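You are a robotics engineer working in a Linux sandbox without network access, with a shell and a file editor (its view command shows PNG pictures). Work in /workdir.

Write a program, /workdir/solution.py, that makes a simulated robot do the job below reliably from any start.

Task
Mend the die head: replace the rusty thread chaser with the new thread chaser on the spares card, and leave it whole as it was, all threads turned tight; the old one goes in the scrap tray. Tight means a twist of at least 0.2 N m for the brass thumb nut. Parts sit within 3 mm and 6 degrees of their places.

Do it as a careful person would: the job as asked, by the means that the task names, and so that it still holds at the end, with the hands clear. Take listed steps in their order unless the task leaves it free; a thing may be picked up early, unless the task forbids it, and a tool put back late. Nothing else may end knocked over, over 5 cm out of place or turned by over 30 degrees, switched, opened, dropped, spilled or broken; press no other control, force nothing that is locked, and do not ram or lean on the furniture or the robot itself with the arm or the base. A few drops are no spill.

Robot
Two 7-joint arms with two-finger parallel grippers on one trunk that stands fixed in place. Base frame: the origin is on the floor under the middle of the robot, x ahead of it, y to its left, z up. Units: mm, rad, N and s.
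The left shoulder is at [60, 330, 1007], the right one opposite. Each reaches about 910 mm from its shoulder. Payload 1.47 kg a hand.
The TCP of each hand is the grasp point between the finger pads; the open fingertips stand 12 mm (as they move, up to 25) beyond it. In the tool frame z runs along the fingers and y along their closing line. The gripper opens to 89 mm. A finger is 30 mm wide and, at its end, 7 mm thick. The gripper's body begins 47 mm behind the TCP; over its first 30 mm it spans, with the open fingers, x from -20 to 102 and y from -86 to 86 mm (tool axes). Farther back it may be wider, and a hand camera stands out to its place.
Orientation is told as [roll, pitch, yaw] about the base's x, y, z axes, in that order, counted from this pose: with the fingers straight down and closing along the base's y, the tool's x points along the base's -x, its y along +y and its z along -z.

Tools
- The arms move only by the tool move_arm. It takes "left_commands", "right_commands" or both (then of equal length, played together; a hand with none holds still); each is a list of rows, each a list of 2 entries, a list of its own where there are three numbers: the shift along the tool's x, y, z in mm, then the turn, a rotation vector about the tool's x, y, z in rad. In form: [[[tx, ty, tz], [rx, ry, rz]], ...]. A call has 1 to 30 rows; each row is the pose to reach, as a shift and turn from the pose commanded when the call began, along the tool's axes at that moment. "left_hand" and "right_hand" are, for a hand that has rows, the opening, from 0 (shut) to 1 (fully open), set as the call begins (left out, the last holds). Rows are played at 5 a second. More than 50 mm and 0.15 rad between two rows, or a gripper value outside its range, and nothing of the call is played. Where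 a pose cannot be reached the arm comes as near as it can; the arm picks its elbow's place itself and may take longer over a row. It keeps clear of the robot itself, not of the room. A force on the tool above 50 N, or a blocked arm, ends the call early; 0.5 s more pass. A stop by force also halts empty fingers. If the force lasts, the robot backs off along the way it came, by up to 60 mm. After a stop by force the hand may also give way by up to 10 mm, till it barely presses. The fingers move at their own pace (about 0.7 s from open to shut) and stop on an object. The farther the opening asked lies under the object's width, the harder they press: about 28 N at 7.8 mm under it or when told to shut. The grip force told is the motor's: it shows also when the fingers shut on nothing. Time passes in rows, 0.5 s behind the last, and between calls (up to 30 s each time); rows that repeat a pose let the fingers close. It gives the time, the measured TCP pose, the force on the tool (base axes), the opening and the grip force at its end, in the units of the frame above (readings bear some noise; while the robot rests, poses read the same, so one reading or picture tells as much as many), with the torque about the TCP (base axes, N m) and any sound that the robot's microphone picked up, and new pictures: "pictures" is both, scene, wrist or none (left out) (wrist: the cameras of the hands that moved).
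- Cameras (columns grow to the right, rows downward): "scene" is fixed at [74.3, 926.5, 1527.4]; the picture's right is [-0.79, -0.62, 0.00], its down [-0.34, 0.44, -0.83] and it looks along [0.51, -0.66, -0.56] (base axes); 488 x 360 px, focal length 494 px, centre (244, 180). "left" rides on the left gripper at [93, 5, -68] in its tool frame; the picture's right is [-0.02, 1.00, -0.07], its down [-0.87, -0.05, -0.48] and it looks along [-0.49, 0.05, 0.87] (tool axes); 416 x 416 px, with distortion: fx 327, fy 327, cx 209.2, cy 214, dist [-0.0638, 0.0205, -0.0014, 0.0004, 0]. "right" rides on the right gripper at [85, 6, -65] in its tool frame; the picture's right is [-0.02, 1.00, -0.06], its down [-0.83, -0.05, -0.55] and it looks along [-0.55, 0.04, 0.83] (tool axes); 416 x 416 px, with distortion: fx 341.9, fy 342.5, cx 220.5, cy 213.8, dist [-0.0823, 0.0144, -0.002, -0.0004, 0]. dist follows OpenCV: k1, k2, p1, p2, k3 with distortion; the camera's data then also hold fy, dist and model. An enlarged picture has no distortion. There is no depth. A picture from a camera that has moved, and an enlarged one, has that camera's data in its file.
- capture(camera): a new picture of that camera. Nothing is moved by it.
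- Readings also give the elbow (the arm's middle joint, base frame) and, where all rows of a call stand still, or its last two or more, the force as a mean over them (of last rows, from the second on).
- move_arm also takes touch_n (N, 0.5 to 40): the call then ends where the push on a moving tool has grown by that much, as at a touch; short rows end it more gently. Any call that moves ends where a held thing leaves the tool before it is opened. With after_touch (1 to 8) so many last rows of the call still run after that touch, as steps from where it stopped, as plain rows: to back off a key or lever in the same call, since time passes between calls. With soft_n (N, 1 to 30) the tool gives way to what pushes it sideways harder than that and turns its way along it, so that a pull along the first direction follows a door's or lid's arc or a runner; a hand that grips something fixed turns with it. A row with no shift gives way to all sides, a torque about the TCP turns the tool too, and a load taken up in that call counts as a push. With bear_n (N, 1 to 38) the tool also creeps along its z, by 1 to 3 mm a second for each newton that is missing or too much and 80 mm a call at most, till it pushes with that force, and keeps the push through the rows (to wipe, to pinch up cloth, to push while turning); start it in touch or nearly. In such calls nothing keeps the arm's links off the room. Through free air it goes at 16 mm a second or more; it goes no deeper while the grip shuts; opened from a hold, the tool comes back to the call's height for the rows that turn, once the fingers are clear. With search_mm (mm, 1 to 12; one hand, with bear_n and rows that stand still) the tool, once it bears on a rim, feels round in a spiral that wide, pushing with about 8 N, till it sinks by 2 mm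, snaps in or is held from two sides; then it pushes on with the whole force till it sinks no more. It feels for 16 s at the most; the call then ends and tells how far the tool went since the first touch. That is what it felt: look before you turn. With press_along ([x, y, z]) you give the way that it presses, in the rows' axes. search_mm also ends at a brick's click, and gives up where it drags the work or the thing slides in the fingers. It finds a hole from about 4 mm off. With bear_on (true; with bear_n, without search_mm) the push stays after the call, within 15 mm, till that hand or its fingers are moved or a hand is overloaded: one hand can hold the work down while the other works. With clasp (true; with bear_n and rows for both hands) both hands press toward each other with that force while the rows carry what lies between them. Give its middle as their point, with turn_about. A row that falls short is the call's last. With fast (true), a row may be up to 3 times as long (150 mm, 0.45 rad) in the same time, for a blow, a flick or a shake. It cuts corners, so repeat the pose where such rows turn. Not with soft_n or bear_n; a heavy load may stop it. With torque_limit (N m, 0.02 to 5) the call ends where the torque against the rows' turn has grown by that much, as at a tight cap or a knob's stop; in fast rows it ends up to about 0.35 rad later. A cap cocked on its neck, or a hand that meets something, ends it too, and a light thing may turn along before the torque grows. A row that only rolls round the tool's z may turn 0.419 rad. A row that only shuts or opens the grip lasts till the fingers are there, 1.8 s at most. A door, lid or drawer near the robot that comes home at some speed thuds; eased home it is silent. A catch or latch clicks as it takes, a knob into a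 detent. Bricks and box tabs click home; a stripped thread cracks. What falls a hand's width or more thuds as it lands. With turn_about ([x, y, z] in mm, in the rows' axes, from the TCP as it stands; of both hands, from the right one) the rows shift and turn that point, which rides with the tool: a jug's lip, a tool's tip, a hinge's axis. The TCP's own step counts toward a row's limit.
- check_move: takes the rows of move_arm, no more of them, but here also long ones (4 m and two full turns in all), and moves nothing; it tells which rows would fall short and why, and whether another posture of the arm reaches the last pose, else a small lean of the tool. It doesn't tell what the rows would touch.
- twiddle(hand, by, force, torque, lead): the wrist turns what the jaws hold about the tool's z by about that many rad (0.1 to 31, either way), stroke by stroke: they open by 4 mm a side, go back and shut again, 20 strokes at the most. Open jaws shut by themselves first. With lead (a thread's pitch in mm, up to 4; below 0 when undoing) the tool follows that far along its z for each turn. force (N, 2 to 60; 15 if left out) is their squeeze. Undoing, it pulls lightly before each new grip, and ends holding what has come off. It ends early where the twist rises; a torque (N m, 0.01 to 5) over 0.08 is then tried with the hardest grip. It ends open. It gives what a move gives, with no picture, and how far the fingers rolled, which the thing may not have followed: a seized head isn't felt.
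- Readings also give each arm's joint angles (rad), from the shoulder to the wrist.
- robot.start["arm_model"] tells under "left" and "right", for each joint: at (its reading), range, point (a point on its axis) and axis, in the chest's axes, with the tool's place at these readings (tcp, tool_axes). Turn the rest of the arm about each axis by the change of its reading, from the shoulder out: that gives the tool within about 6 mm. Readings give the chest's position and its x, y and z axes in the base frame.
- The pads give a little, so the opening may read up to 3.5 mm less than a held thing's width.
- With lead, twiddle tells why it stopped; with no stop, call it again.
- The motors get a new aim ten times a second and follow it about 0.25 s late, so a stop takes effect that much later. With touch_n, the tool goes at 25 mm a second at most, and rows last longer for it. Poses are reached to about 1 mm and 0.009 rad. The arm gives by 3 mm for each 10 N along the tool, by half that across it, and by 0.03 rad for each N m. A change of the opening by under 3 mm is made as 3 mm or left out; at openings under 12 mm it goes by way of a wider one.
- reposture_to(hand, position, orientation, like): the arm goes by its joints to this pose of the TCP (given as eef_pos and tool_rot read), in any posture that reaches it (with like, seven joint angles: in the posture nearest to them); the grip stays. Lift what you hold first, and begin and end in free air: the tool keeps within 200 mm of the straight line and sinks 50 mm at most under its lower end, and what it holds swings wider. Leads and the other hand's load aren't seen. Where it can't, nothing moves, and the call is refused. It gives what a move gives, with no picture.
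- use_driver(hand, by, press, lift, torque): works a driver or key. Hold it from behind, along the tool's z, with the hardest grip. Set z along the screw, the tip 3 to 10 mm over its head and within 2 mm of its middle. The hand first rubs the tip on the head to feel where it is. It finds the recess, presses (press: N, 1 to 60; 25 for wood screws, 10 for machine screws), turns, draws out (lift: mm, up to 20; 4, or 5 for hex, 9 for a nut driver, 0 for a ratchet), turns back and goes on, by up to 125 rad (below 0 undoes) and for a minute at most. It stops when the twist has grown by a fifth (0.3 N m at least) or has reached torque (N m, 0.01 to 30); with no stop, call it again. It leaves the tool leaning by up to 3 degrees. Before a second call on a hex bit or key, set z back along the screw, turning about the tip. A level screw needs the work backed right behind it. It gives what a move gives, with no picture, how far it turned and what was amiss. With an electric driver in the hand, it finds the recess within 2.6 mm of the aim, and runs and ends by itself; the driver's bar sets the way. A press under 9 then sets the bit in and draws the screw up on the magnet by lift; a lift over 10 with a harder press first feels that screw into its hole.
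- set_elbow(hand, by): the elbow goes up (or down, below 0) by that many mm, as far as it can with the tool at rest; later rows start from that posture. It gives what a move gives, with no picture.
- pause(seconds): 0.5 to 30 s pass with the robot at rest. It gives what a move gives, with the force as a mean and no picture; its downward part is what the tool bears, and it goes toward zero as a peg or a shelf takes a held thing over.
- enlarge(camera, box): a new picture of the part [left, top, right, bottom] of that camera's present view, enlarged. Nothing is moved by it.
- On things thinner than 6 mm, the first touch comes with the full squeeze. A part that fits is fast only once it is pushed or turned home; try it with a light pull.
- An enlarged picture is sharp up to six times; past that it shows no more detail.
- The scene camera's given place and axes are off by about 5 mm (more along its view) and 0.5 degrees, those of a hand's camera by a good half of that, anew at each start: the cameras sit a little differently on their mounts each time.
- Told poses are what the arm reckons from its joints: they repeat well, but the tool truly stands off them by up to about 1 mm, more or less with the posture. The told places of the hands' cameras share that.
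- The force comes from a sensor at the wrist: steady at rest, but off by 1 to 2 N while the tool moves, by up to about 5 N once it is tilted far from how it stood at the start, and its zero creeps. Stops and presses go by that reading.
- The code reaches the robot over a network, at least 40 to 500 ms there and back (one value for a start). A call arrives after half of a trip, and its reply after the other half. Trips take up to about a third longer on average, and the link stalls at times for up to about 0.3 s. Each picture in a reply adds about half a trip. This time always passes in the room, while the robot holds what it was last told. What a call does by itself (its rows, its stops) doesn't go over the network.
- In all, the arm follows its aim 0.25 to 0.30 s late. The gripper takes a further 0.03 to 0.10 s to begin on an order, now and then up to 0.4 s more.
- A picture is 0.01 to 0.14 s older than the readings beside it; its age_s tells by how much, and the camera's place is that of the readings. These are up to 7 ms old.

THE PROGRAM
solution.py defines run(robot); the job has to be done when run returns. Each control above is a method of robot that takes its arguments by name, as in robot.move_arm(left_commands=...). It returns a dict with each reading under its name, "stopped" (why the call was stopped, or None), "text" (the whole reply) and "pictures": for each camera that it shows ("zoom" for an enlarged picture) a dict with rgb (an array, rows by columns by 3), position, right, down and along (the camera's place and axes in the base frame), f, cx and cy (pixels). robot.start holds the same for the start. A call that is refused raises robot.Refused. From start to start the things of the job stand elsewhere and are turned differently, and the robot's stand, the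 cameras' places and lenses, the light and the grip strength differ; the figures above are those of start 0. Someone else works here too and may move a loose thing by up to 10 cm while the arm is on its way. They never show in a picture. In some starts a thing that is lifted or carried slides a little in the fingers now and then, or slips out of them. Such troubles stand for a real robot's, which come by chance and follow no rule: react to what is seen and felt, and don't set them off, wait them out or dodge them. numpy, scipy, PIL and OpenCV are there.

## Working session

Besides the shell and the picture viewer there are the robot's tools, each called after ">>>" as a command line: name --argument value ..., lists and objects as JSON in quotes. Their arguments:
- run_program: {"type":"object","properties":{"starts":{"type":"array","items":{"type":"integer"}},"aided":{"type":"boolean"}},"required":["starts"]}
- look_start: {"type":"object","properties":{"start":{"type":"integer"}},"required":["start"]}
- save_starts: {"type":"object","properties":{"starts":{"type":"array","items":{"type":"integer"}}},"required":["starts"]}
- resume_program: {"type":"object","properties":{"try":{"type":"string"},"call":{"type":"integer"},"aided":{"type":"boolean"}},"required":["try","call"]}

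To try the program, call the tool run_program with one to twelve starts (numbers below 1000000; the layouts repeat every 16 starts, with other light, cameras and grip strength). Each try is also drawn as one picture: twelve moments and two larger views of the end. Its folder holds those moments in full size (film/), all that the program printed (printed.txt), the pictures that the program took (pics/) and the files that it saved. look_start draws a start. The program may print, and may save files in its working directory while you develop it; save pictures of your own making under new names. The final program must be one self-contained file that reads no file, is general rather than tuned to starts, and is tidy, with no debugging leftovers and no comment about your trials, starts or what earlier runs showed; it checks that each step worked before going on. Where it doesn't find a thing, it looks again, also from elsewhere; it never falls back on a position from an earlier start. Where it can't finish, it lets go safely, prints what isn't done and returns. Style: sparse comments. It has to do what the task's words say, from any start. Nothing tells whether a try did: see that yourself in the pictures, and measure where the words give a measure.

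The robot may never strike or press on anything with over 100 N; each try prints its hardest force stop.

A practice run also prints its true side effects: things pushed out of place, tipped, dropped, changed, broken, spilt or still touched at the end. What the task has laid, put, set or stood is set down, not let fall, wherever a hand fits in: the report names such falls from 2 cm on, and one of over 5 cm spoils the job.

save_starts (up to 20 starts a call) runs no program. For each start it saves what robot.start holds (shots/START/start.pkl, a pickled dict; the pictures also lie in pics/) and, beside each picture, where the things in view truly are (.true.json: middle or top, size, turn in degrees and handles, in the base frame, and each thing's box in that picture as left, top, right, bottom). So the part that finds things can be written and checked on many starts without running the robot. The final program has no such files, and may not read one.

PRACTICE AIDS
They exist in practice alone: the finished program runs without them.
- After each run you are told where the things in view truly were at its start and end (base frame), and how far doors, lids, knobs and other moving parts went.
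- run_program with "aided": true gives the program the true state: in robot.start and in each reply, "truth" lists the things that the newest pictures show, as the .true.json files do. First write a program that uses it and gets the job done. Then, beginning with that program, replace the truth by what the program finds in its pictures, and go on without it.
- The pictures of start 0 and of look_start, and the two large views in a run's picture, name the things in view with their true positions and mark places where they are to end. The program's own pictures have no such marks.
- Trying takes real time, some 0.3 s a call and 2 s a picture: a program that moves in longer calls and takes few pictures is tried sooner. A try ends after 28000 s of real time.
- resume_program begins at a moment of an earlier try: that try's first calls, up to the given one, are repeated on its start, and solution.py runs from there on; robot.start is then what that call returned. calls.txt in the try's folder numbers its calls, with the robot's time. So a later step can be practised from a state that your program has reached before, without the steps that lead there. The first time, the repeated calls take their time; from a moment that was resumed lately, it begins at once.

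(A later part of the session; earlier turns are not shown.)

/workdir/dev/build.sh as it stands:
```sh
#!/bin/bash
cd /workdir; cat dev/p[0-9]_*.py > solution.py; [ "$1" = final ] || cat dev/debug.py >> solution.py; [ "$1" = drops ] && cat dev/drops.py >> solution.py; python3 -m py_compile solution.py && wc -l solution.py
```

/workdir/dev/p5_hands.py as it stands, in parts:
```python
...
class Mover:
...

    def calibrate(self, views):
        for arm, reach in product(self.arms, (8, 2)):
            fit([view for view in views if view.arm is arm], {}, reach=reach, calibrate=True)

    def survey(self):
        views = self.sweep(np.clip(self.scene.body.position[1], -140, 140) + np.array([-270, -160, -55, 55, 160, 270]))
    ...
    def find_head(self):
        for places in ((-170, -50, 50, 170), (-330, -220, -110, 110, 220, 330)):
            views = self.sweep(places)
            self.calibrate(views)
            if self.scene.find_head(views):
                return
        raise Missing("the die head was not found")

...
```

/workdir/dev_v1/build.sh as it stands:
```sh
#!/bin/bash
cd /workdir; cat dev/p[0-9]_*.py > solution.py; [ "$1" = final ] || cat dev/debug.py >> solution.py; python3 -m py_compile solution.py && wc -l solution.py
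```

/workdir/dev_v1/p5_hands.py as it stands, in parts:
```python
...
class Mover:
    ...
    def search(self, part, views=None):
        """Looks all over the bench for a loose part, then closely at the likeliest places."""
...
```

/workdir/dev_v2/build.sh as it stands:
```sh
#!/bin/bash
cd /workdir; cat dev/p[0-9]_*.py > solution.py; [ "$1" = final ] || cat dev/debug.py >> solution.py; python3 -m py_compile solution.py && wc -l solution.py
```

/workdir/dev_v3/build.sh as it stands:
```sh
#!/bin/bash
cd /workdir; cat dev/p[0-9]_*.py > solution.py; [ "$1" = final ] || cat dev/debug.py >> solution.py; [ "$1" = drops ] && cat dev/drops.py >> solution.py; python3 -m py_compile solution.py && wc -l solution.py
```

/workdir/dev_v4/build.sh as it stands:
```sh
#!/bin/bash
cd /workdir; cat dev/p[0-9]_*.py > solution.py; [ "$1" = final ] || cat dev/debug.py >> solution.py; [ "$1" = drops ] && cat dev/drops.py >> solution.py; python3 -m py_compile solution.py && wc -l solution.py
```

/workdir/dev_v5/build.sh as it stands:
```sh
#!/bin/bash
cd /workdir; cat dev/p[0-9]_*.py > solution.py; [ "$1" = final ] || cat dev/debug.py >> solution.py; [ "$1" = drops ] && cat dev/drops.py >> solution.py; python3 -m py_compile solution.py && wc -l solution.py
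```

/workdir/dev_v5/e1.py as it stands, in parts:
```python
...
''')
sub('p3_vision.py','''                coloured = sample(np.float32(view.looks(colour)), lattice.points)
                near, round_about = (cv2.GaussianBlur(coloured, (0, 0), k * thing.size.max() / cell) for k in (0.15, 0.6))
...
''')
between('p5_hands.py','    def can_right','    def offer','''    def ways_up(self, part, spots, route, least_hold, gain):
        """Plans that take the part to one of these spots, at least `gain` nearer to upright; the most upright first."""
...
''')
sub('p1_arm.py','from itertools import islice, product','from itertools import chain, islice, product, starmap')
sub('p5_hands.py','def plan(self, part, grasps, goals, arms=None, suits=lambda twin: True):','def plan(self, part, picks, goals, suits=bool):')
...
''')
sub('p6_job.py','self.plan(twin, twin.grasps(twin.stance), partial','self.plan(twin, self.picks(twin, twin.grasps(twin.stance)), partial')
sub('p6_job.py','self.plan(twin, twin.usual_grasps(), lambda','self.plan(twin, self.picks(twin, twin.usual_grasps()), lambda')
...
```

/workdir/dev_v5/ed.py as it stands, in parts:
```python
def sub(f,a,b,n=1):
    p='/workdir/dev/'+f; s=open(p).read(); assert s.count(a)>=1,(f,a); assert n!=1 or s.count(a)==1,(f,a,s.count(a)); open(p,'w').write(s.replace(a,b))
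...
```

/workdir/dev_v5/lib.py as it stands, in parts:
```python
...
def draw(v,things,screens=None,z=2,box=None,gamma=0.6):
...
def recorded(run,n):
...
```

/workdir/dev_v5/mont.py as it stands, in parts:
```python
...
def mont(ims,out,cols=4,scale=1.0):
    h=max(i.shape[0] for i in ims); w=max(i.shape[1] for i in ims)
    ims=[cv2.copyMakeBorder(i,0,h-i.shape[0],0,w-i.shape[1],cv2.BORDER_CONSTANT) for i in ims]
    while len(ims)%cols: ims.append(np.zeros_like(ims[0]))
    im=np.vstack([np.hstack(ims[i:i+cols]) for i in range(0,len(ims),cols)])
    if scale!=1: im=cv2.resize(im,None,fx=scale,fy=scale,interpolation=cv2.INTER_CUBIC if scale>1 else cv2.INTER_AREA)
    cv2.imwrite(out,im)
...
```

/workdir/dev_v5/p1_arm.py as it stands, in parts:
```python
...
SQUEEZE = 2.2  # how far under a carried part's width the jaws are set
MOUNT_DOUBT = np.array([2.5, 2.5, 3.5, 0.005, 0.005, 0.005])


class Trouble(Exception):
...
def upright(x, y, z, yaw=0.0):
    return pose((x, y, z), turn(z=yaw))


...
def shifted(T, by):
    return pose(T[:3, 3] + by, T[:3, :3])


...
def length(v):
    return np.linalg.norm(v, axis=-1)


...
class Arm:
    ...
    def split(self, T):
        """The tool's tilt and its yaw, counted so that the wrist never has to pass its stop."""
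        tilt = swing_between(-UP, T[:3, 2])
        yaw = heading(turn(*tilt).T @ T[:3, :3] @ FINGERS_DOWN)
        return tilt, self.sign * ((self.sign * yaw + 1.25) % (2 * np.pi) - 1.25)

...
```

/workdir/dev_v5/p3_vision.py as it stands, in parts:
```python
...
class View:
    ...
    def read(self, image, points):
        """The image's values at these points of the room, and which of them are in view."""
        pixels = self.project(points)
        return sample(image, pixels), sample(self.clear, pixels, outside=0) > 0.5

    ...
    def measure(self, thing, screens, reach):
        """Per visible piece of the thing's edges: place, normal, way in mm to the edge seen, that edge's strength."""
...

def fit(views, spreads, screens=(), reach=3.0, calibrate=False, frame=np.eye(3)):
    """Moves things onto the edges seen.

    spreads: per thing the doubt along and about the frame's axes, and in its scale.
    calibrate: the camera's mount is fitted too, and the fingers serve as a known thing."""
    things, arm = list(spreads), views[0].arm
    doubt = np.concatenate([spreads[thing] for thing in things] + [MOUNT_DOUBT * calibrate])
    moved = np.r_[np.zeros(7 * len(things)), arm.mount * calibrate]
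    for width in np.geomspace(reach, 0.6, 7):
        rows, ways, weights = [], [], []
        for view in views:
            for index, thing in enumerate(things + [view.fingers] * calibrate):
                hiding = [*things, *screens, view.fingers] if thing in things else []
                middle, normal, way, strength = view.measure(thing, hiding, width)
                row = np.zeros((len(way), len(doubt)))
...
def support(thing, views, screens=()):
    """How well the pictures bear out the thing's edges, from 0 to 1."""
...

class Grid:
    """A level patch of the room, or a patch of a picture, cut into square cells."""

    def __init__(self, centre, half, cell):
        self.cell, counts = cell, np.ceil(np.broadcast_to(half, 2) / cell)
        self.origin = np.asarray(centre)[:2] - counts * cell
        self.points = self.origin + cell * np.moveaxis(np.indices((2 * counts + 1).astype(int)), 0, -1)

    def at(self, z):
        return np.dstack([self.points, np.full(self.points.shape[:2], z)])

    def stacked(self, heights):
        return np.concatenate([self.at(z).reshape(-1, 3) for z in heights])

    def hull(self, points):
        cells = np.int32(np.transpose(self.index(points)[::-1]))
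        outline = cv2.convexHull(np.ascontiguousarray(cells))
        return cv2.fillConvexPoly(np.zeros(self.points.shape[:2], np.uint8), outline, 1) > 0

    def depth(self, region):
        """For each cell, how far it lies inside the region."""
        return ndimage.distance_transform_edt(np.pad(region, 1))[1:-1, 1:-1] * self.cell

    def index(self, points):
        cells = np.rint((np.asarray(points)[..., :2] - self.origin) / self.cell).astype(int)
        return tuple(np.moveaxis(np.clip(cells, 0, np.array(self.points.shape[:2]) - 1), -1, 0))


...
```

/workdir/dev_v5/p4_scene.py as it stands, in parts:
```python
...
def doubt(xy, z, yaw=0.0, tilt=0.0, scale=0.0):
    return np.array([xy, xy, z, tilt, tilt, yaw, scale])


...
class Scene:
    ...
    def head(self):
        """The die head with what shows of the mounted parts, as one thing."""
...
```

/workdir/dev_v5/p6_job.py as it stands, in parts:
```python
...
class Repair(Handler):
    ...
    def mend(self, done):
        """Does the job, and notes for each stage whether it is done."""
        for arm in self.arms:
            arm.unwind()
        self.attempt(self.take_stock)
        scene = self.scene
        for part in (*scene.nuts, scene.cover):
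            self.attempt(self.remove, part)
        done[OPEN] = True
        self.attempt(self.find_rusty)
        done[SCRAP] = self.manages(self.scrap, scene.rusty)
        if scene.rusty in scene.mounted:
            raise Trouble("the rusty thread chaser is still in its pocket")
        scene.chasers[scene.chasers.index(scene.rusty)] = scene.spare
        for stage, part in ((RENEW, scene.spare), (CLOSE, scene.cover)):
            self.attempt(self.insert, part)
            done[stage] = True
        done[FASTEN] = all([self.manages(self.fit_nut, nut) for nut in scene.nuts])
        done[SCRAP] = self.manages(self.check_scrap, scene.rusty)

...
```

```bash
cd /workdir/runs && ls 039_start161/pics | wc -l; ls 039_start161/pics | head -5; grep -n "enlarge\|bear_n" 039_start161/calls.txt | cut -c1-110 | sed -n 30,75p; echo; grep -n "enlarge" 039_start165/calls.txt | cut -c1-100 | head -45
```

```text
200
000_left.json
000_left.png
000_right.json
000_right.png
000_scene.json
201:201 362.2 s enlarge
208:208 372.2 s enlarge
212:212 379.2 s enlarge
214:214 382.4 s enlarge
219:219 393.0 s enlarge
221:221 395.1 s enlarge
227:227 402.9 s enlarge
231:231 409.5 s enlarge
232:232 409.7 s enlarge
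239:239 419.7 s enlarge
243:243 426.4 s enlarge
245:245 428.9 s enlarge
250:250 435.5 s enlarge
254:254 440.9 s enlarge
261:261 450.1 s enlarge
265:265 456.9 s enlarge
267:267 459.4 s enlarge
271:271 464.9 s enlarge
275:275 471.6 s enlarge
276:276 471.7 s enlarge
278:278 473.4 s enlarge
279:279 473.6 s enlarge
295:295 503.7 s enlarge
297:297 507.0 s enlarge
302:302 516.6 s enlarge
304:304 519.9 s enlarge
306:306 524.0 s enlarge
308:308 527.0 s enlarge
310:310 530.1 s enlarge
312:312 546.0 s enlarge
314:314 547.9 s enlarge
319:319 554.3 s enlarge
323:323 558.3 s enlarge
324:324 558.5 s enlarge
326:326 560.2 s enlarge
327:327 560.4 s enlarge
338:338 579.9 s enlarge
340:340 583.2 s enlarge
344:344 591.5 s enlarge
346:346 594.0 s enlarge
352:352 602.5 s enlarge
356:356 608.5 s enlarge
357:357 608.7 s enlarge
359:359 610.2 s enlarge
360:360 610.4 s enlarge
372:372 632.0 s enlarge

5:5 12.3 s enlarge
7:7 14.2 s enlarge
11:11 20.1 s enlarge
13:13 21.9 s enlarge
15:15 31.0 s enlarge
17:17 32.7 s enlarge
19:19 34.5 s enlarge
23:23 40.0 s enlarge
25:25 41.6 s enlarge
27:27 43.4 s enlarge
31:31 52.1 s enlarge
33:33 55.2 s enlarge
35:35 58.2 s enlarge
40:40 67.5 s enlarge
42:42 69.3 s enlarge
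46:46 75.1 s enlarge
48:48 76.8 s enlarge
50:50 85.0 s enlarge
52:52 86.8 s enlarge
54:54 88.6 s enlarge
58:58 94.6 s enlarge
60:60 96.6 s enlarge
62:62 98.2 s enlarge
64:64 101.8 s enlarge
66:66 104.9 s enlarge
68:68 108.0 s enlarge
74:74 118.1 s enlarge
76:76 119.9 s enlarge
80:80 125.9 s enlarge
82:82 127.7 s enlarge
84:84 135.3 s enlarge
86:86 137.2 s enlarge
88:88 138.9 s enlarge
93:93 145.7 s enlarge
95:95 147.5 s enlarge
97:97 149.3 s enlarge
99:99 152.9 s enlarge
101:101 156.0 s enlarge
103:103 159.1 s enlarge
106:106 186.5 s enlarge
108:108 189.6 s enlarge
110:110 192.7 s enlarge
114:114 211.5 s enlarge
116:116 213.2 s enlarge
239:239 456.9 s enlarge
```

```bash
cd /workdir/runs && ls 039_start161/pics | grep png | sed -n '1,8p;50,66p' | tr '\n' ' '; echo; ls 039_start165/pics | grep png | sed -n '1,48p' | tr '\n' ' '; diff <(cat ../dev/p[0-9]_*.py) ../solution.py && echo same
```

```text
000_left.png 000_right.png 000_scene.png 006_zoom.png 008_zoom.png 014_zoom.png 016_zoom.png 019_zoom.png 308_zoom.png 312_zoom.png 313_zoom.png 315_zoom.png 316_zoom.png 333_zoom.png 335_zoom.png 341_zoom.png 343_zoom.png 345_zoom.png 347_zoom.png 349_zoom.png 352_zoom.png 354_zoom.png 359_zoom.png 363_zoom.png 364_zoom.png 
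000_left.png 000_right.png 000_scene.png 006_zoom.png 009_zoom.png 014_zoom.png 016_zoom.png 019_zoom.png 021_zoom.png 023_zoom.png 028_zoom.png 030_zoom.png 033_zoom.png 038_zoom.png 041_zoom.png 043_zoom.png 050_zoom.png 052_zoom.png 057_zoom.png 059_zoom.png 062_zoom.png 064_zoom.png 066_zoom.png 071_zoom.png 074_zoom.png 076_zoom.png 079_zoom.png 081_zoom.png 084_zoom.png 091_zoom.png 094_zoom.png 098_zoom.png 101_zoom.png 104_zoom.png 106_zoom.png 108_zoom.png 114_zoom.png 116_zoom.png 118_zoom.png 121_zoom.png 123_zoom.png 125_zoom.png 129_zoom.png 131_zoom.png 134_zoom.png 139_zoom.png 141_zoom.png 278_zoom.png same
```

```bash
cd /workdir && cat > dev/sheet.py <<'E'
import sys,cv2,numpy as np
run,cols,size=sys.argv[1],int(sys.argv[2]),int(sys.argv[3]); out=sys.argv[4]
ims=[]
for n in sys.argv[5:]:
    im=cv2.resize(cv2.imread(f'/workdir/runs/{run}/pics/{int(n):03d}_zoom.png'),(size,size),interpolation=cv2.INTER_AREA)
    cv2.putText(im,n,(3,14),0,0.5,(0,255,255),1); ims.append(im)
while len(ims)%cols: ims.append(ims[0]*0)
cv2.imwrite(f'/workdir/pics/{out}.png',np.vstack([np.hstack(ims[i:i+cols]) for i in range(0,len(ims),cols)]))
E
python3 dev/sheet.py 039_start161 4 300 s161 315 316 333 335 341 343 345 349
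python3 dev/sheet.py 039_start165 5 250 s165 6 9 14 16 19 38 41 43 79 81 84 121 123 125 139
```

```text
(no output)
```

View /workdir/pics/s161.png

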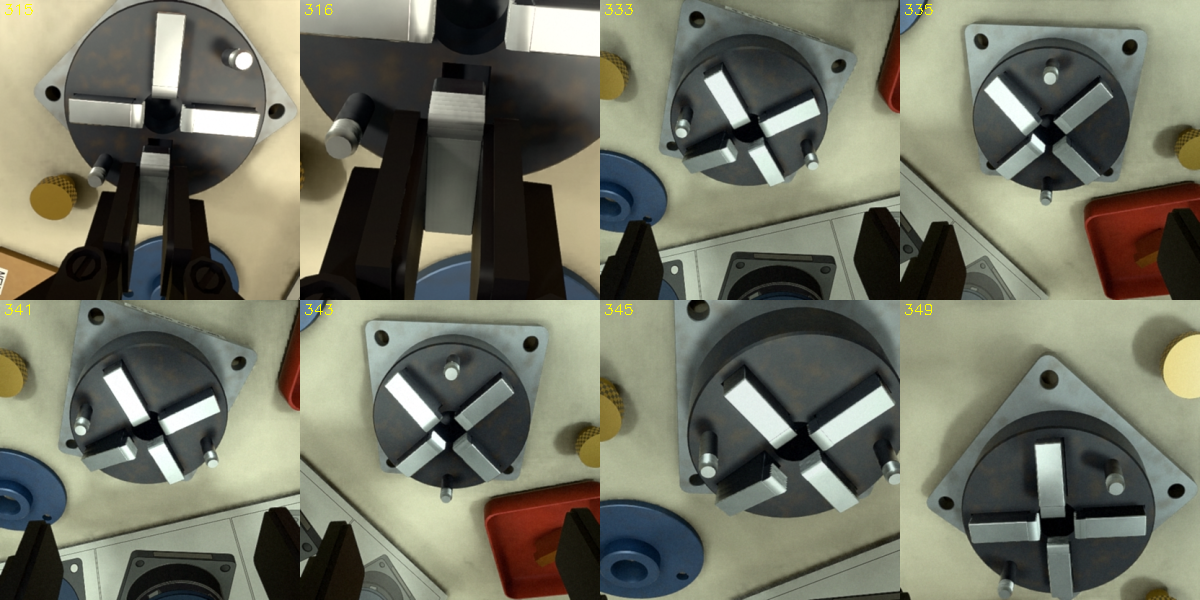

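View /workdir/pics/s165.png

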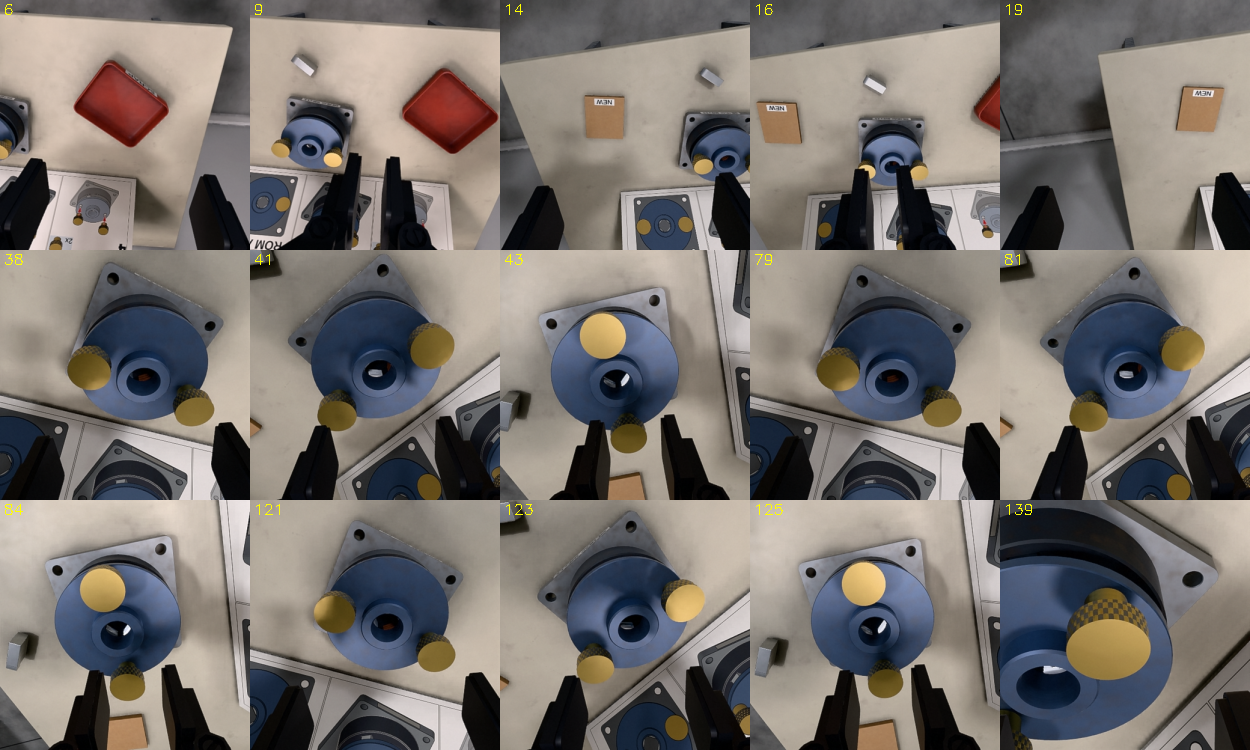

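```bash
cd /workdir && cp solution.py final_039.py && cd dev && ./build.sh
```

```text
1989 solution.py
```

>>> run_program --starts '[161,165]'

```text
start 161: the program ran to its end; ended at 955 s after 558 calls; force stops 0; side effects: none; picture: runs/040_start161/film.png
truly, at the start (base frame, mm): die head body middle [671.0, 36.0, 774.0], turned -124.0 degrees; thread chaser middle [646.0, 31.0, 780.0], turned -169.0 degrees; thread chaser middle [654.0, -231.0, 754.0], turned 71.0 degrees; die head cover middle [671.0, 36.0, 799.0], turned -124.0 degrees; brass thumb nut middle [693.0, 68.0, 808.0], turned -17.0 degrees; brass thumb nut middle [649.0, 4.0, 808.0], turned -33.0 degrees; scrap tray top [663.0, 190.0, 748.0], turned -106.0 degrees; scrap tray middle [663.0, 190.0, 756.0], turned -106.0 degrees; spares card middle [609.0, -146.0, 747.0], turned -99.0 degrees
truly, at the end (base frame, mm): die head body middle [671.0, 36.0, 774.0], turned -124.0 degrees; thread chaser middle [646.0, 31.0, 779.0], turned -169.0 degrees; die head cover middle [671.0, 36.0, 799.0], turned -124.0 degrees; brass thumb nut middle [693.0, 68.0, 807.0], turned -40.0 degrees; brass thumb nut middle [649.0, 4.0, 808.0], turned -22.0 degrees; rusty thread chaser middle [663.0, 192.0, 758.0], turned -170.0 degrees; scrap tray top [663.0, 190.0, 748.0], turned -106.0 degrees; spares card middle [609.0, -146.0, 747.0], turned -99.0 degrees; scrap tray middle [663.0, 190.0, 756.0], turned -106.0 degrees
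mishap: the cover is no longer under the hand
mishap: the thumb nut slipped out of the fingers
done: the die head is mended

start 165: the program ran to its end; ended at 495 s after 307 calls; force stops 0; side effects: none; picture: runs/040_start165/film.png
truly, at the start (base frame, mm): die head body middle [686.0, -42.0, 774.0], turned -96.0 degrees; thread chaser middle [667.0, -58.0, 780.0], turned -141.0 degrees; thread chaser middle [574.0, -56.0, 756.0], turned 53.0 degrees; thread chaser middle [671.0, -23.0, 780.0], turned 129.0 degrees; die head cover middle [686.0, -42.0, 798.0], turned -96.0 degrees; brass thumb nut middle [690.0, -5.0, 809.0], turned 108.0 degrees; brass thumb nut middle [682.0, -79.0, 808.0], turned -114.0 degrees; scrap tray top [629.0, 161.0, 750.0], turned -124.0 degrees; spares card middle [627.0, -214.0, 749.0], turned -98.0 degrees; scrap tray middle [629.0, 161.0, 758.0], turned -124.0 degrees
truly, at the end (base frame, mm): die head body middle [686.0, -42.0, 774.0], turned -96.0 degrees; thread chaser middle [667.0, -58.0, 780.0], turned -141.0 degrees; thread chaser middle [701.0, -61.0, 780.0], turned -51.0 degrees; thread chaser middle [574.0, -56.0, 756.0], turned 53.0 degrees; thread chaser middle [671.0, -23.0, 780.0], turned 129.0 degrees; die head cover middle [686.0, -42.0, 798.0], turned -96.0 degrees; brass thumb nut middle [690.0, -5.0, 809.0], turned 108.0 degrees; brass thumb nut middle [682.0, -79.0, 808.0], turned -114.0 degrees; scrap tray top [629.0, 161.0, 750.0], turned -124.0 degrees; spares card middle [627.0, -214.0, 749.0], turned -98.0 degrees; scrap tray middle [629.0, 161.0, 758.0], turned -124.0 degrees
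mishap: the die head does not look as expected
mishap: the die head does not look as expected
mishap: the die head does not look as expected
mishap: the die head does not look as expected
mishap: the die head does not look as expected
mishap: the die head does not look as expected
mishap: the die head does not look as expected
mishap: the die head does not look as expected
mishap: the die head does not look as expected
stopped: too many mishaps
not done: open the die head, put the rusty thread chaser in the scrap tray, put in the new thread chaser, put the cover back, screw both thumb nuts tight
```

```bash
cd /workdir && grep -n "support\|> find_head\|> measure_head" runs/040_start165/log.txt | sed 's/  */ /g' | cut -c1-150 | head -50; cat dev/lib.py; cat dev/show.py
```

```text
4: > find_head
20: support die head@[847.4 -139.4 718.1 y1.1 t0.0] s0.990 (v0,v1,v2,v3) 0.40
21: support die head@[696.3 -47.0 730.8 y83.7 t0.0] s0.964 (v0,v1,v2,v3) 0.71
43: > measure_head
57: support die head@[695.8 -46.8 737.8 y83.1 t0.0] s0.930 (v10,v11,v12) 0.33
65: > find_head
81: support die head@[849.8 -140.1 716.2 y0.8 t0.0] s0.994 (v13,v14,v15,v16) 0.40
82: support die head@[696.3 -48.1 732.7 y83.4 t0.0] s0.947 (v13,v14,v15,v16) 0.73
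104: > measure_head
115: support die head@[697.6 -46.9 725.7 y83.5 t0.0] s0.976 (v23,v24,v25) 0.36
123: > find_head
139: support die head@[848.0 -139.6 717.0 y1.2 t0.0] s1.001 (v26,v27,v28,v29) 0.40
140: support die head@[697.5 -47.3 730.2 y83.5 t0.0] s0.958 (v26,v27,v28,v29) 0.73
162: > measure_head
173: support die head@[698.3 -46.2 721.8 y83.4 t0.0] s1.019 (v36,v37,v38) 0.37
181: > find_head
197: support die head@[848.9 -144.6 716.4 y169.5 t0.0] s0.984 (v39,v40,v41,v42) 0.41
198: support die head@[696.3 -48.2 731.8 y83.5 t0.0] s0.953 (v39,v40,v41,v42) 0.75
220: > measure_head
231: support die head@[693.8 -47.9 736.4 y82.8 t0.0] s0.930 (v49,v50,v51) 0.41
239: > find_head
255: support die head@[854.7 -143.3 700.8 y114.7 t0.0] s1.027 (v52,v53,v54,v55) 0.43
256: support die head@[697.8 -48.2 730.5 y83.4 t0.0] s0.955 (v52,v53,v54,v55) 0.73
278: > measure_head
289: support die head@[698.8 -47.3 723.8 y83.6 t0.0] s0.979 (v62,v63,v64) 0.35
297: > find_head
313: support die head@[857.3 -141.4 698.4 y119.1 t0.0] s1.034 (v65,v66,v67,v68) 0.43
314: support die head@[695.3 -47.8 733.5 y83.5 t0.0] s0.946 (v65,v66,v67,v68) 0.75
336: > measure_head
347: support die head@[691.4 -48.5 744.3 y81.2 t0.0] s0.905 (v75,v76,v77) 0.36
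355: > find_head
371: support die head@[859.1 -141.9 695.5 y119.9 t0.0] s1.036 (v78,v79,v80,v81) 0.43
372: support die head@[698.5 -46.7 728.5 y83.5 t0.0] s0.964 (v78,v79,v80,v81) 0.70
373: support die head@[819.7 -141.8 734.3 y63.9 t0.0] s0.995 (v78,v79,v80,v81) 0.39
374: support die head@[764.9 -116.3 777.7 y62.5 t0.0] s0.986 (v78,v79,v80,v81) 0.35
375: support die head@[698.1 -46.8 729.0 y83.5 t0.0] s0.968 (v78,v79,v80,v81) 0.69
397: > measure_head
408: support die head@[698.1 -46.5 731.1 y81.2 t0.0] s0.954 (v88,v89,v90) 0.36
416: > find_head
432: support die head@[854.3 -143.4 701.9 y117.4 t0.0] s1.018 (v91,v92,v93,v94) 0.42
433: support die head@[699.2 -47.3 729.6 y84.8 t0.0] s0.958 (v91,v92,v93,v94) 0.69
434: support die head@[816.2 -137.9 739.0 y65.0 t0.0] s0.972 (v91,v92,v93,v94) 0.41
435: support die head@[695.9 -47.5 728.4 y83.6 t0.0] s0.998 (v91,v92,v93,v94) 0.66
436: support die head@[769.9 -119.3 774.0 y63.3 t0.0] s0.992 (v91,v92,v93,v94) 0.35
458: > measure_head
469: support die head@[697.0 -47.0 730.6 y83.3 t0.0] s0.965 (v101,v102,v103) 0.37
477: > find_head
493: support die head@[850.9 -146.5 714.7 y168.8 t0.0] s0.988 (v104,v105,v106,v107) 0.41
494: support die head@[702.5 -47.8 725.1 y83.4 t0.0] s0.968 (v104,v105,v106,v107) 0.70
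495: support die head@[826.4 -141.8 729.4 y71.1 t0.0] s0.996 (v104,v105,v106,v107) 0.41
import sys,glob,os
sys.path.insert(0,'/workdir/dev')
for f in sorted(glob.glob('/workdir/dev/p[0-9]_*.py')):
    exec(compile(open(f).read(),f,'exec'))
from data import load
from mont import mont
np.set_printoptions(precision=2,suppress=True,linewidth=200)
class FakeArm:
    def __init__(s,side): s.side=side; s.mount=np.zeros(6)
def views_of(d):
    arms={s:FakeArm(s) for s in('left','right')}
    out=[]
    for n,a in arms.items():
        st=d['start']; T=pose(st[n+'_eef_pos'],Rotation.from_euler('xyz',st[n+'_tool_rot']).as_matrix()@FINGERS_DOWN)
        a.bracket=inverse(T)@camera_pose(st['pictures'][n])
    for s in d['shots']:
        a=arms[s['side']]; a.pose=s['T']; a.opening=s['w']
        v=View(s['pic'],a,Grid((640,truth(d,'die head body')[0]['centre'][1]),(85,250),6).at(740)); v.tag=s['tag']; v.w=s['w']; v.T=s['T']; out.append(v)
    return arms,out
def draw(v,things,screens=None,z=2,box=None,gamma=0.6):
    im=(255*(v.rgb/255.)**gamma).astype(np.uint8)[:,:,::-1]
    im=cv2.resize(im,None,fx=z,fy=z,interpolation=cv2.INTER_CUBIC)
    for t in things:
        sc=[] if t is v.fingers else [*[x for x in things if x is not v.fingers],v.fingers] if screens is None else screens
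        m,n,w,s=v.measure(t,sc,0.8)
        for p,ww,ss in zip(v.project(m),w,s):
            c=(0,255,0) if abs(ww)<0.35 and ss>0.3 else (0,0,255)
            cv2.circle(im,tuple(int(x) for x in np.round(((p+0.5)*z-0.5)*16)),12,c,-1,cv2.LINE_AA,4)
    if box is not None: im=im[box[1]*z:box[3]*z,box[0]*z:box[2]*z]
    return im

def truth(d,name,low=False):
    ts=[t for t in d['things'] if t['name']==name]
    if low: ts=sorted(ts,key=lambda t:t['foot_top_z'][0])[:1]
    return ts
def tpose(t): return upright(t['centre'][0],t['centre'][1],t['foot_top_z'][0],np.radians(t['yaw']))

import pickle
def ready(k):
    M=pickle.load(open('/workdir/dev/mounts.pkl','rb'))
    d=load(k); arms,V=views_of(d)
    for n,a in arms.items():
        a.mount=M[k][n]
    return d,arms,V,M[k]['s']/1.003
_cache={}
def recorded(run,n):
    if run not in _cache: _cache.clear(); _cache[run]=pickle.load(open(f'/workdir/runs/{run}/views.pkl','rb'))
    r=_cache[run][n]; a=FakeArm(r['side']); a.bracket,a.mount,a.opening=r['bracket'],r['mount'],r['w']
    T=r['told']; p=dict(rgb=cv2.imdecode(r['rgb'],1),position=T[:3,3],right=T[:3,0],down=T[:3,1],along=T[:3,2],f=r['f'],cx=r['centre'][0]+.5,cy=r['centre'][1]+.5)
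    sc=Scene()
    for t,P in zip([sc.body]+sc.parts,r['poses']): t.pose=P; t.scale=r['scale']
    if 'flat' in r:
        t,c,l=r['flat']
        if t: sc.tray=make_tray(*t[1][:2]/2,t[3])
        if c: sc.card=make_card(*c[1][:2]/2,c[3])
        if l: sc.leaflet=Thing('leaflet',[Prism(l[2][:4,:2],-20,320)],place=l[3])
        for t,c in zip(sc.parts,r['colours']): t.colour=c
    v=View(p,a,sc.bench_points()); v.scene=sc; v.held=None if r['held'] is None else sc.parts[r['held']]; v.in_hand=r['in_hand']; v.n=n
    if v.held: v.held.pose=v.tool@v.in_hand
    return v

def wrap(angle): return (angle + np.pi) % (2 * np.pi) - np.pi
from lib import *
# show.py cols zoom run:n,n,n ...   (suffix r = raw)
ims=[]
for a in sys.argv[3:]:
    run,ns=a.split(':')
    for n in ns.split(','):
        v=recorded(run,int(n.rstrip('r'))); im=draw(v,[] if n.endswith('r') else v.scene.others()+[v.fingers],z=2,gamma=0.75)
        cv2.putText(im,f'{run}:{n}',(5,28),0,1,(0,255,255),2); ims.append(im)
mont(ims,'/workdir/pics/m.png',int(sys.argv[1]),float(sys.argv[2])/2)
```

```bash
cd /workdir/dev && export OMP_NUM_THREADS=1 && cat > t165.py <<'E'
from lib import *
run='040_start165'
for n in (0,2,4,7,10,13,15,17,20,23,26,28):
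    v=recorded(run,n); print(n,v.arm.side,v.arm.mount*[1,1,1,1000,1000,1000],v.tool[:3,3],v.arm.opening)
V=[recorded(run,n) for n in range(4)]
M={recorded(run,n).arm.side:recorded(run,n).arm.mount for n in (4,7)}
sc=recorded(run,4).scene; head=sc.head()
ims=[]
for v in V:
    v.arm.mount=M[v.arm.side]
    print(v.n,support(head,[v]),len(v.measure(head,[head,v.fingers],1)[0]))
    ims.append(draw(v,[head,v.fingers]))
t=sc.head(); t.pose=upright(686,-42,744.5,np.radians(84)); t.scale=0.96
print('truth',support(t,V),[support(t,[v]) for v in V])
fit(V,{t:doubt(8,12,0.1,scale=0.04)},reach=3); print(t.position,t.scale,support(t,V),[support(t,[v]) for v in V])
mont(ims,'/workdir/pics/m.png',2,0.7)
E
python3 t165.py
```

```text
0 left [0. 0. 0. 0. 0. 0.] [571.47 169.99 994.69] 79.9
2 right [0. 0. 0. 0. 0. 0.] [ 570.78 -170.66  994.33] 79.9
4 right [-6.31 -1.03  9.15  3.12 -0.08 -5.15] [ 569.9  -317.23  994.55] 80.3
7 left [ 6.05  0.7  -5.02 -3.84  1.79 -4.06] [570.35 223.28 993.89] 80.3
10 right [-9.99 -1.09  9.58 -0.1  -0.77 -0.23] [698.07 -48.4  866.7 ] 79.9
13 right [ -8.75  -2.37   9.47 -21.08 -12.9    0.67] [ 569.79 -168.77  995.65] 79.9
15 left [ 6.06  0.43 -4.66 -4.97 -0.16 -5.63] [570.34 169.97 994.33] 79.5
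17 left [ 5.87  0.62 -4.59 -4.06  0.8  -4.59] [570.31 222.58 994.47] 79.9
20 right [-7.15 -1.27  9.58 -1.66 -0.15  0.39] [ 568.87 -318.12  995.15] 80.3
23 right [-9.81 -1.04  9.48  2.58 -0.52 -1.3 ] [696.53 -48.63 868.14] 79.9
26 right [-8.39 -0.05  5.36 -5.28 16.95  1.69] [ 570.48 -170.97  995.74] 79.2
28 left [ 5.89  0.48 -4.47 -4.91 -0.   -5.29] [570.67 170.5  994.46] 79.5
0 0.5707915121677459 565
1 0.641541596397309 1115
2 0.8281701404415139 961
3 0.7370862306550301 916
truth 0.5840408881786274 [np.float64(0.5909775547379215), np.float64(0.7151440855025357), np.float64(0.4952424436243454), np.float64(0.5040998682400065)]
[684.57 -42.94 745.7 ] 0.9476698294036576 0.6712505568868087 [np.float64(0.8425482196720911), np.float64(0.8507487342595842), np.float64(0.48632461250875386), np.float64(0.5283777781391268)]
```

View /workdir/pics/m.png

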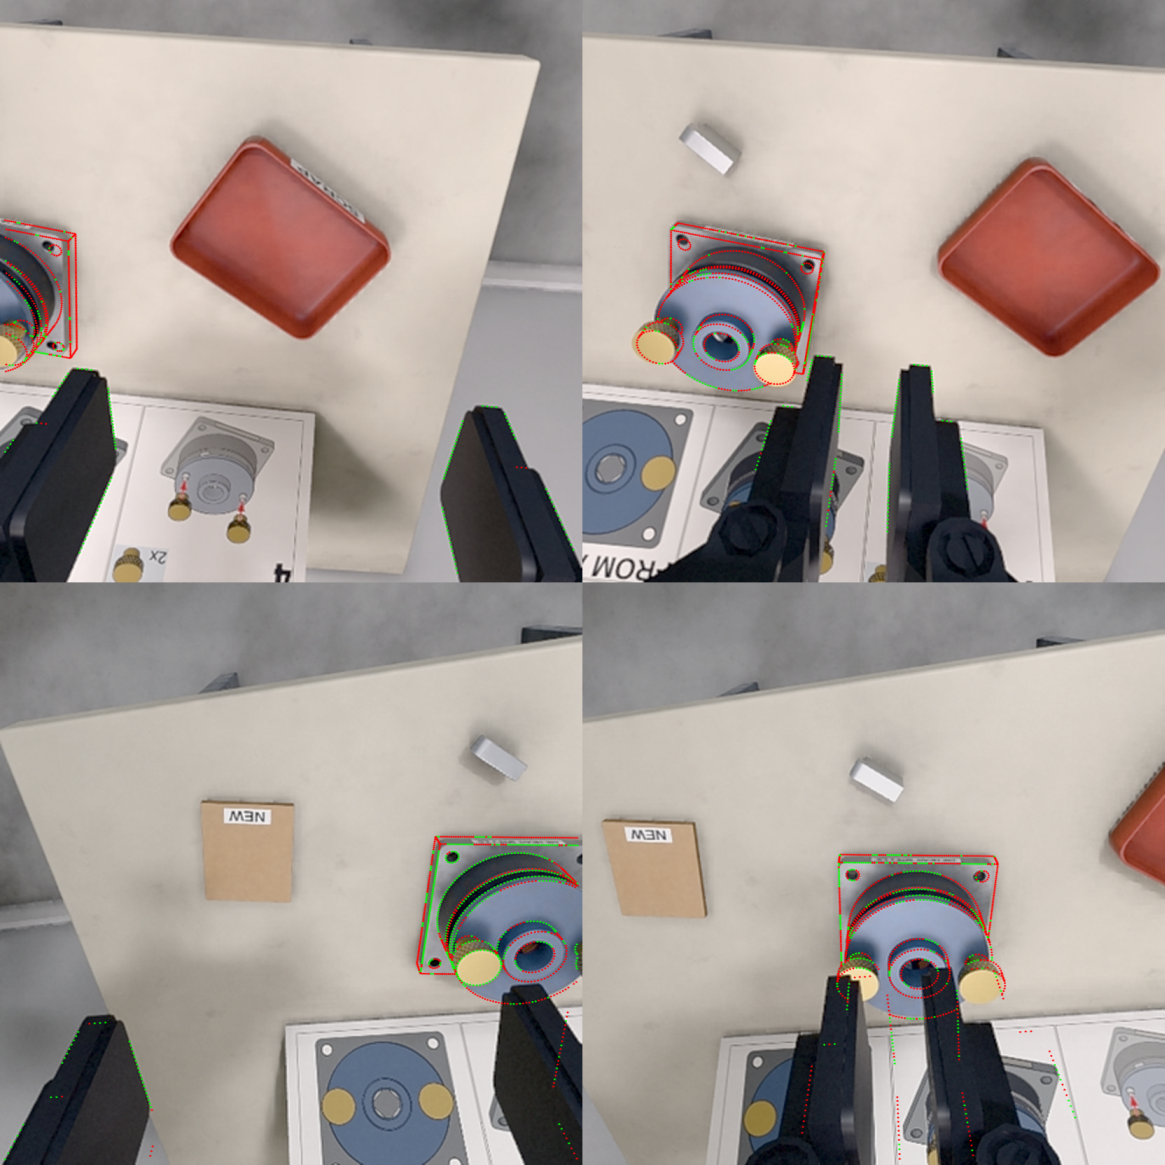

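```bash
cd /workdir/dev && export OMP_NUM_THREADS=1 && cat > t_cal.py <<'E'
from lib import *
import time
def agreement(views):
    m=[]
    for v in views:
        _,_,way,strength=v.measure(v.fingers,[],1.0)
        m+=list(np.clip(2.5*strength-0.5,0,1)*np.exp(-0.5*(way/0.5)**2))
    return sum(m)/max(len(m),25)
seen=set()
runs=sorted(glob.glob('/workdir/runs/0*/views.pkl'),reverse=True)
todo=[]
for f in runs:
    run=f.split('/')[3]; k=run.split('start')[1]
    if k in seen or int(run[:3])<20 or not k.isdigit(): continue
    seen.add(k); todo.append(run)
for run in todo[int(sys.argv[1])::2]:
    try: V=[recorded(run,n) for n in range(4)]
    except Exception as e: print(run,'skip'); continue
    if V[0].tool[2,3]<990: continue
    for side in ('left','right'):
        own=[v for v in V if v.arm.side==side]; arm=own[0].arm
        for v in own: v.arm=arm
        arm.mount=np.zeros(6)
        for reach in (8,2): fit(own,{},reach=reach,calibrate=True)
        old=(agreement(own),arm.mount)
        R=[]; t0=time.time()
        for g in product((0,-6,6),repeat=3):
            arm.mount=np.r_[g,0,0,0.]
            for reach in (5,2): fit(own,{},reach=reach,calibrate=True)
            R.append((agreement(own),arm.mount))
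        R.sort(key=lambda r:-r[0]); b=R[0]
        same=[r for r in R if length((r[1]-b[1])[:3])<1.5]; other=[r for r in R if length((r[1]-b[1])[:3])>=1.5]
        print(run,side[0],f'old {old[0]:.2f} best {b[0]:.2f}',b[1][:3].round(1),'n',len(same),'next',other and f'{other[0][0]:.2f} {(other[0][1]-b[1])[:3].round(1)}',f'{time.time()-t0:.1f}s','DIFF'*int(length((old[1]-b[1])[:3])>1.5),flush=True)
E
(python3 t_cal.py 0 > c0.txt 2>&1 &  python3 t_cal.py 1 > c1.txt 2>&1; wait); cat c0.txt c1.txt | wc -l; cat c0.txt c1.txt | grep DIFF; cat c0.txt c1.txt | sort -k6 -n | head -8; cat c0.txt c1.txt | sed 's/.* n \([0-9]*\) next \([0-9.]*\).*/\1 \2 &/' | sort -n | head -8;  cat c0.txt c1.txt | sed 's/.* n \([0-9]*\) next \([0-9.]*\).*/\2 &/' | grep "^0\." | sort -rn | head -8
```

```text
146
040_start165 r old 0.56 best 0.95 [ 2.5  5.4 -3.4] n 9 next 0.60 [-9.9 -7.  13.3] 0.9s DIFF
031_start128 l old 0.90 best 0.90 [ 5.3  3.1 -7.8] n 13 next 0.65 [-0.1 -0.1  9. ] 1.0s 
038_start146 r old 0.91 best 0.91 [ 0.2 -3.3 -0.5] n 15 next 0.57 [ 0.2  0.1 -7.5] 1.0s 
024_start15 l old 0.92 best 0.92 [-0.7  2.5 -1.2] n 13 next 0.57 [ 3.6 -2.  -5.1] 1.0s 
026_start104 l old 0.93 best 0.93 [-1.1 -0.   4.9] n 7 next 0.54 [ 6.2 -3.4 -6.9] 1.0s 
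027_start109 r old 0.93 best 0.93 [-1.5 -0.8  1.5] n 9 next 0.57 [-1.5 -0.5  1.6] 1.0s 
027_start112 l old 0.93 best 0.93 [ 1.  -1.   1.3] n 8 next 0.73 [ 0.1 -0.  -4.9] 0.9s 
032_start130 l old 0.93 best 0.93 [ 2.1  0.6 -3.7] n 9 next 0.54 [ 5.3 -4.7 -9.4] 1.0s 
038_start145 r old 0.93 best 0.93 [ 0.2  0.1 -0.3] n 9 next 0.67 [ 3.6 -5.5 10.8] 1.0s 
4 0.75 025_start3 l old 0.98 best 0.98 [-5.2 -1.3  7.2] n 4 next 0.75 [ 8.7  0.  -0.2] 1.0s 
6 0.81 038_start146 l old 0.93 best 0.93 [ 5.8 -0.2 -6.3] n 6 next 0.81 [-0.1 -0.1  7.9] 1.0s 
7 0.54 026_start104 l old 0.93 best 0.93 [-1.1 -0.   4.9] n 7 next 0.54 [ 6.2 -3.4 -6.9] 1.0s 
7 0.57 038_start147 r old 0.96 best 0.96 [ 4.8 -0.1 -1.6] n 7 next 0.57 [6.3 4.  7.7] 1.0s 
7 0.61 031_start123 r old 0.95 best 0.95 [-0.8  0.9  3.9] n 7 next 0.61 [6.3 5.9 2.2] 0.9s 
7 0.61 038_start153 r old 0.96 best 0.96 [ 3.7 -0.4  0.2] n 7 next 0.61 [ 7.  -4.4 -8.5] 1.0s 
7 0.62 037_start137 l old 0.97 best 0.97 [ 6.9 -0.4 -2.3] n 7 next 0.62 [ 4.4 -4.7 10.5] 1.0s 
7 0.66 038_start152 l old 0.96 best 0.96 [-3.8  0.1  5. ] n 7 next 0.66 [ 9.1 -0.  -0.1] 1.0s 
0.85 031_start125 l old 0.98 best 0.98 [-0.8  0.4 -3.8] n 8 next 0.85 [-0.   0.2  3.5] 1.0s 
0.84 032_start122 l old 0.97 best 0.97 [ 1.   0.5 -5.9] n 7 next 0.84 [-0.1  0.2  7.9] 0.9s 
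0.83 032_start134 r old 0.96 best 0.96 [ 4.1  2.  -3.2] n 8 next 0.83 [-0.   0.1  4.6] 0.9s 
0.83 032_start131 r old 0.97 best 0.97 [ 2.7 -0.5 -3.8] n 8 next 0.83 [-0.1  0.4  8.2] 1.0s 
0.82 032_start134 l old 0.98 best 0.98 [-0.6 -0.4 -2.5] n 8 next 0.82 [-0.   0.3  7. ] 1.0s 
0.81 038_start146 l old 0.93 best 0.93 [ 5.8 -0.2 -6.3] n 6 next 0.81 [-0.1 -0.1  7.9] 1.0s 
0.79 038_start149 r old 0.97 best 0.97 [-1.2 -2.1  2.1] n 7 next 0.79 [ 0.   0.1 -2.1] 1.0s 
0.79 022_start2 l old 0.95 best 0.95 [-0.3  0.3  1.8] n 7 next 0.79 [ 0.1 -0.  -3.9] 1.0s 
```

```bash
cd /workdir/dev && export OMP_NUM_THREADS=1 && grep -n "calibrate" p[0-9]*.py && python3 - <<'E'
from ed import *
s=open('/workdir/dev/p5_hands.py').read()
if 'def calibrate(self' in s:
    sub('p5_hands.py','''    def calibrate(self, views):
        for arm, reach in product(self.arms, (8, 2)):
            fit([view for view in views if view.arm is arm], {}, reach=reach, calibrate=True)

''','')
    sub('p5_hands.py','''            self.calibrate(views)
''','''            for arm in self.arms:
                calibrate(arm, views, MOUNT_GUESSES)
''')
    sub('p6_job.py','''        self.calibrate(views)
''','''        for arm in self.arms:
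            calibrate(arm, views)
''')
    sub('p1_arm.py','''0.005, 0.005, 0.005])
''','''0.005, 0.005, 0.005])
MOUNT_GUESSES = [np.r_[shift, 0, 0, 0.0] for shift in product((-6, 0, 6), (-7, -3.5, 0, 3.5, 7), (-9, -3, 3, 9))]
''')
    sub('p3_vision.py','''class Grid:''','''def calibrate(arm, views, guesses=()):
    """Fits the mount of the arm's camera to the fingers it sees, from its present value and from these guesses."""
    views, results = [view for view in views if view.arm is arm], []
    for guess in (arm.mount, *guesses):
        arm.mount = guess
        for reach in (5, 2):
            fit(views, {}, reach=reach, with_mount=True)
        results.append((sum(support(view.fingers, [view]) for view in views), arm.mount))
    arm.mount = max(results, key=lambda result: result[0])[1]


class Grid:''')
    for f in ('p3_vision.py','p5_hands.py'):
        p='/workdir/dev/'+f; s=open(p).read()
        s=s.replace('calibrate=False','with_mount=False').replace('calibrate=True','with_mount=True').replace('* calibrate','* with_mount').replace('    calibrate: the','    with_mount: the')
        open(p,'w').write(s)
E
grep -n "calibrate\|with_mount" p[0-9]*.py
cat > t_cal2.py <<'E'
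from lib import *
import time
seen=set(); todo=[]
for f in sorted(glob.glob('/workdir/runs/0*/views.pkl'),reverse=True):
    run=f.split('/')[3]; k=run.split('start')[1]
    if k in seen or int(run[:3])<20 or not k.isdigit(): continue
    seen.add(k); todo.append(run)
ref={}
import re
for l in open('c0.txt').readlines()+open('c1.txt').readlines():
    ref[tuple(l.split()[:2])]=np.array(re.search(r'\[(.*?)\]',l)[1].split(),float)
rng=np.random.default_rng(int(sys.argv[1]))
for run in todo[int(sys.argv[1])::2]:
    V=[recorded(run,n) for n in range(4)]
    for side in ('left','right'):
        own=[v for v in V if v.arm.side==side]; arm=own[0].arm; true=ref[run,side[0]]
        for v in own: v.arm=arm
        for trial in range(2):
            want=true if trial==0 else np.clip(rng.normal(0,[5,5,6.5]),-13,13)
            told=[v.told for v in own]
            for v in own: v.told=shifted(v.told,v.tool[:3,:3]@(true-want))
            arm.mount=np.zeros(6); t0=time.time(); calibrate(arm,own,MOUNT_GUESSES)
            e=arm.mount[:3]-want
            print(run,side,trial,want.round(1),e.round(1),f'{np.mean([support(v.fingers,[v]) for v in own]):.2f} {time.time()-t0:.1f}s','BAD'*int(length(e)>1.8),flush=True)
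            for v,t in zip(own,told): v.told=t
E
(timeout 550 python3 t_cal2.py 0 > d0.txt 2>&1 &  timeout 550 python3 t_cal2.py 1 > d1.txt 2>&1; wait); cat d0.txt d1.txt | wc -l; cat d0.txt d1.txt | grep "BAD\|Error"; head -4 d0.txt
```

```text
p3_vision.py:138:def fit(views, spreads, screens=(), reach=3.0, calibrate=False, frame=np.eye(3)):
p3_vision.py:142:    calibrate: the camera's mount is fitted too, and the fingers serve as a known thing."""
p3_vision.py:144:    doubt = np.concatenate([spreads[thing] for thing in things] + [MOUNT_DOUBT * calibrate])
p3_vision.py:145:    moved = np.r_[np.zeros(7 * len(things)), arm.mount * calibrate]
p3_vision.py:149:            for index, thing in enumerate(things + [view.fingers] * calibrate):
p5_hands.py:139:    def calibrate(self, views):
p5_hands.py:141:            fit([view for view in views if view.arm is arm], {}, reach=reach, calibrate=True)
p5_hands.py:151:            self.calibrate(views)
p5_hands.py:161:            fit(views, {head: doubt(4, 5, 0.05, scale=0.03)}, reach=reach, calibrate=True)
p6_job.py:250:        self.calibrate(views)
p3_vision.py:138:def fit(views, spreads, screens=(), reach=3.0, with_mount=False, frame=np.eye(3)):
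p3_vision.py:142:    with_mount: the camera's mount is fitted too, and the fingers serve as a known thing."""
p3_vision.py:144:    doubt = np.concatenate([spreads[thing] for thing in things] + [MOUNT_DOUBT * with_mount])
p3_vision.py:145:    moved = np.r_[np.zeros(7 * len(things)), arm.mount * with_mount]
p3_vision.py:149:            for index, thing in enumerate(things + [view.fingers] * with_mount):
p3_vision.py:184:def calibrate(arm, views, guesses=()):
p3_vision.py:190:            fit(views, {}, reach=reach, with_mount=True)
p5_hands.py:148:                calibrate(arm, views, MOUNT_GUESSES)
p5_hands.py:158:            fit(views, {head: doubt(4, 5, 0.05, scale=0.03)}, reach=reach, with_mount=True)
p6_job.py:251:            calibrate(arm, views)
292
023_start10 left 1 [ 0.7 11.6 -5.1] [ 9.2 -4.6  7.8] 0.60 2.4s BAD
027_start117 right 1 [ 3.1 12.7 -6.5] [ 0.4 -5.7 11.4] 0.63 2.1s BAD
024_start15 left 1 [  4.8 -13.    0.3] [ 1.4 17.2 -4.3] 0.58 2.4s BAD
040_start165 left 0 [ 6.1  0.7 -5. ] [-0. -0. -0.] 0.97 2.7s 
040_start165 left 1 [ 0.6 -0.7  4.2] [-0.  0. -0.] 0.97 2.4s 
040_start165 right 0 [ 2.5  5.4 -3.4] [-0.  0.  0.] 0.96 2.3s 
040_start165 right 1 [ 0.5 -2.7  2.4] [-0.1  0.1 -0. ] 0.96 2.1s 
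```

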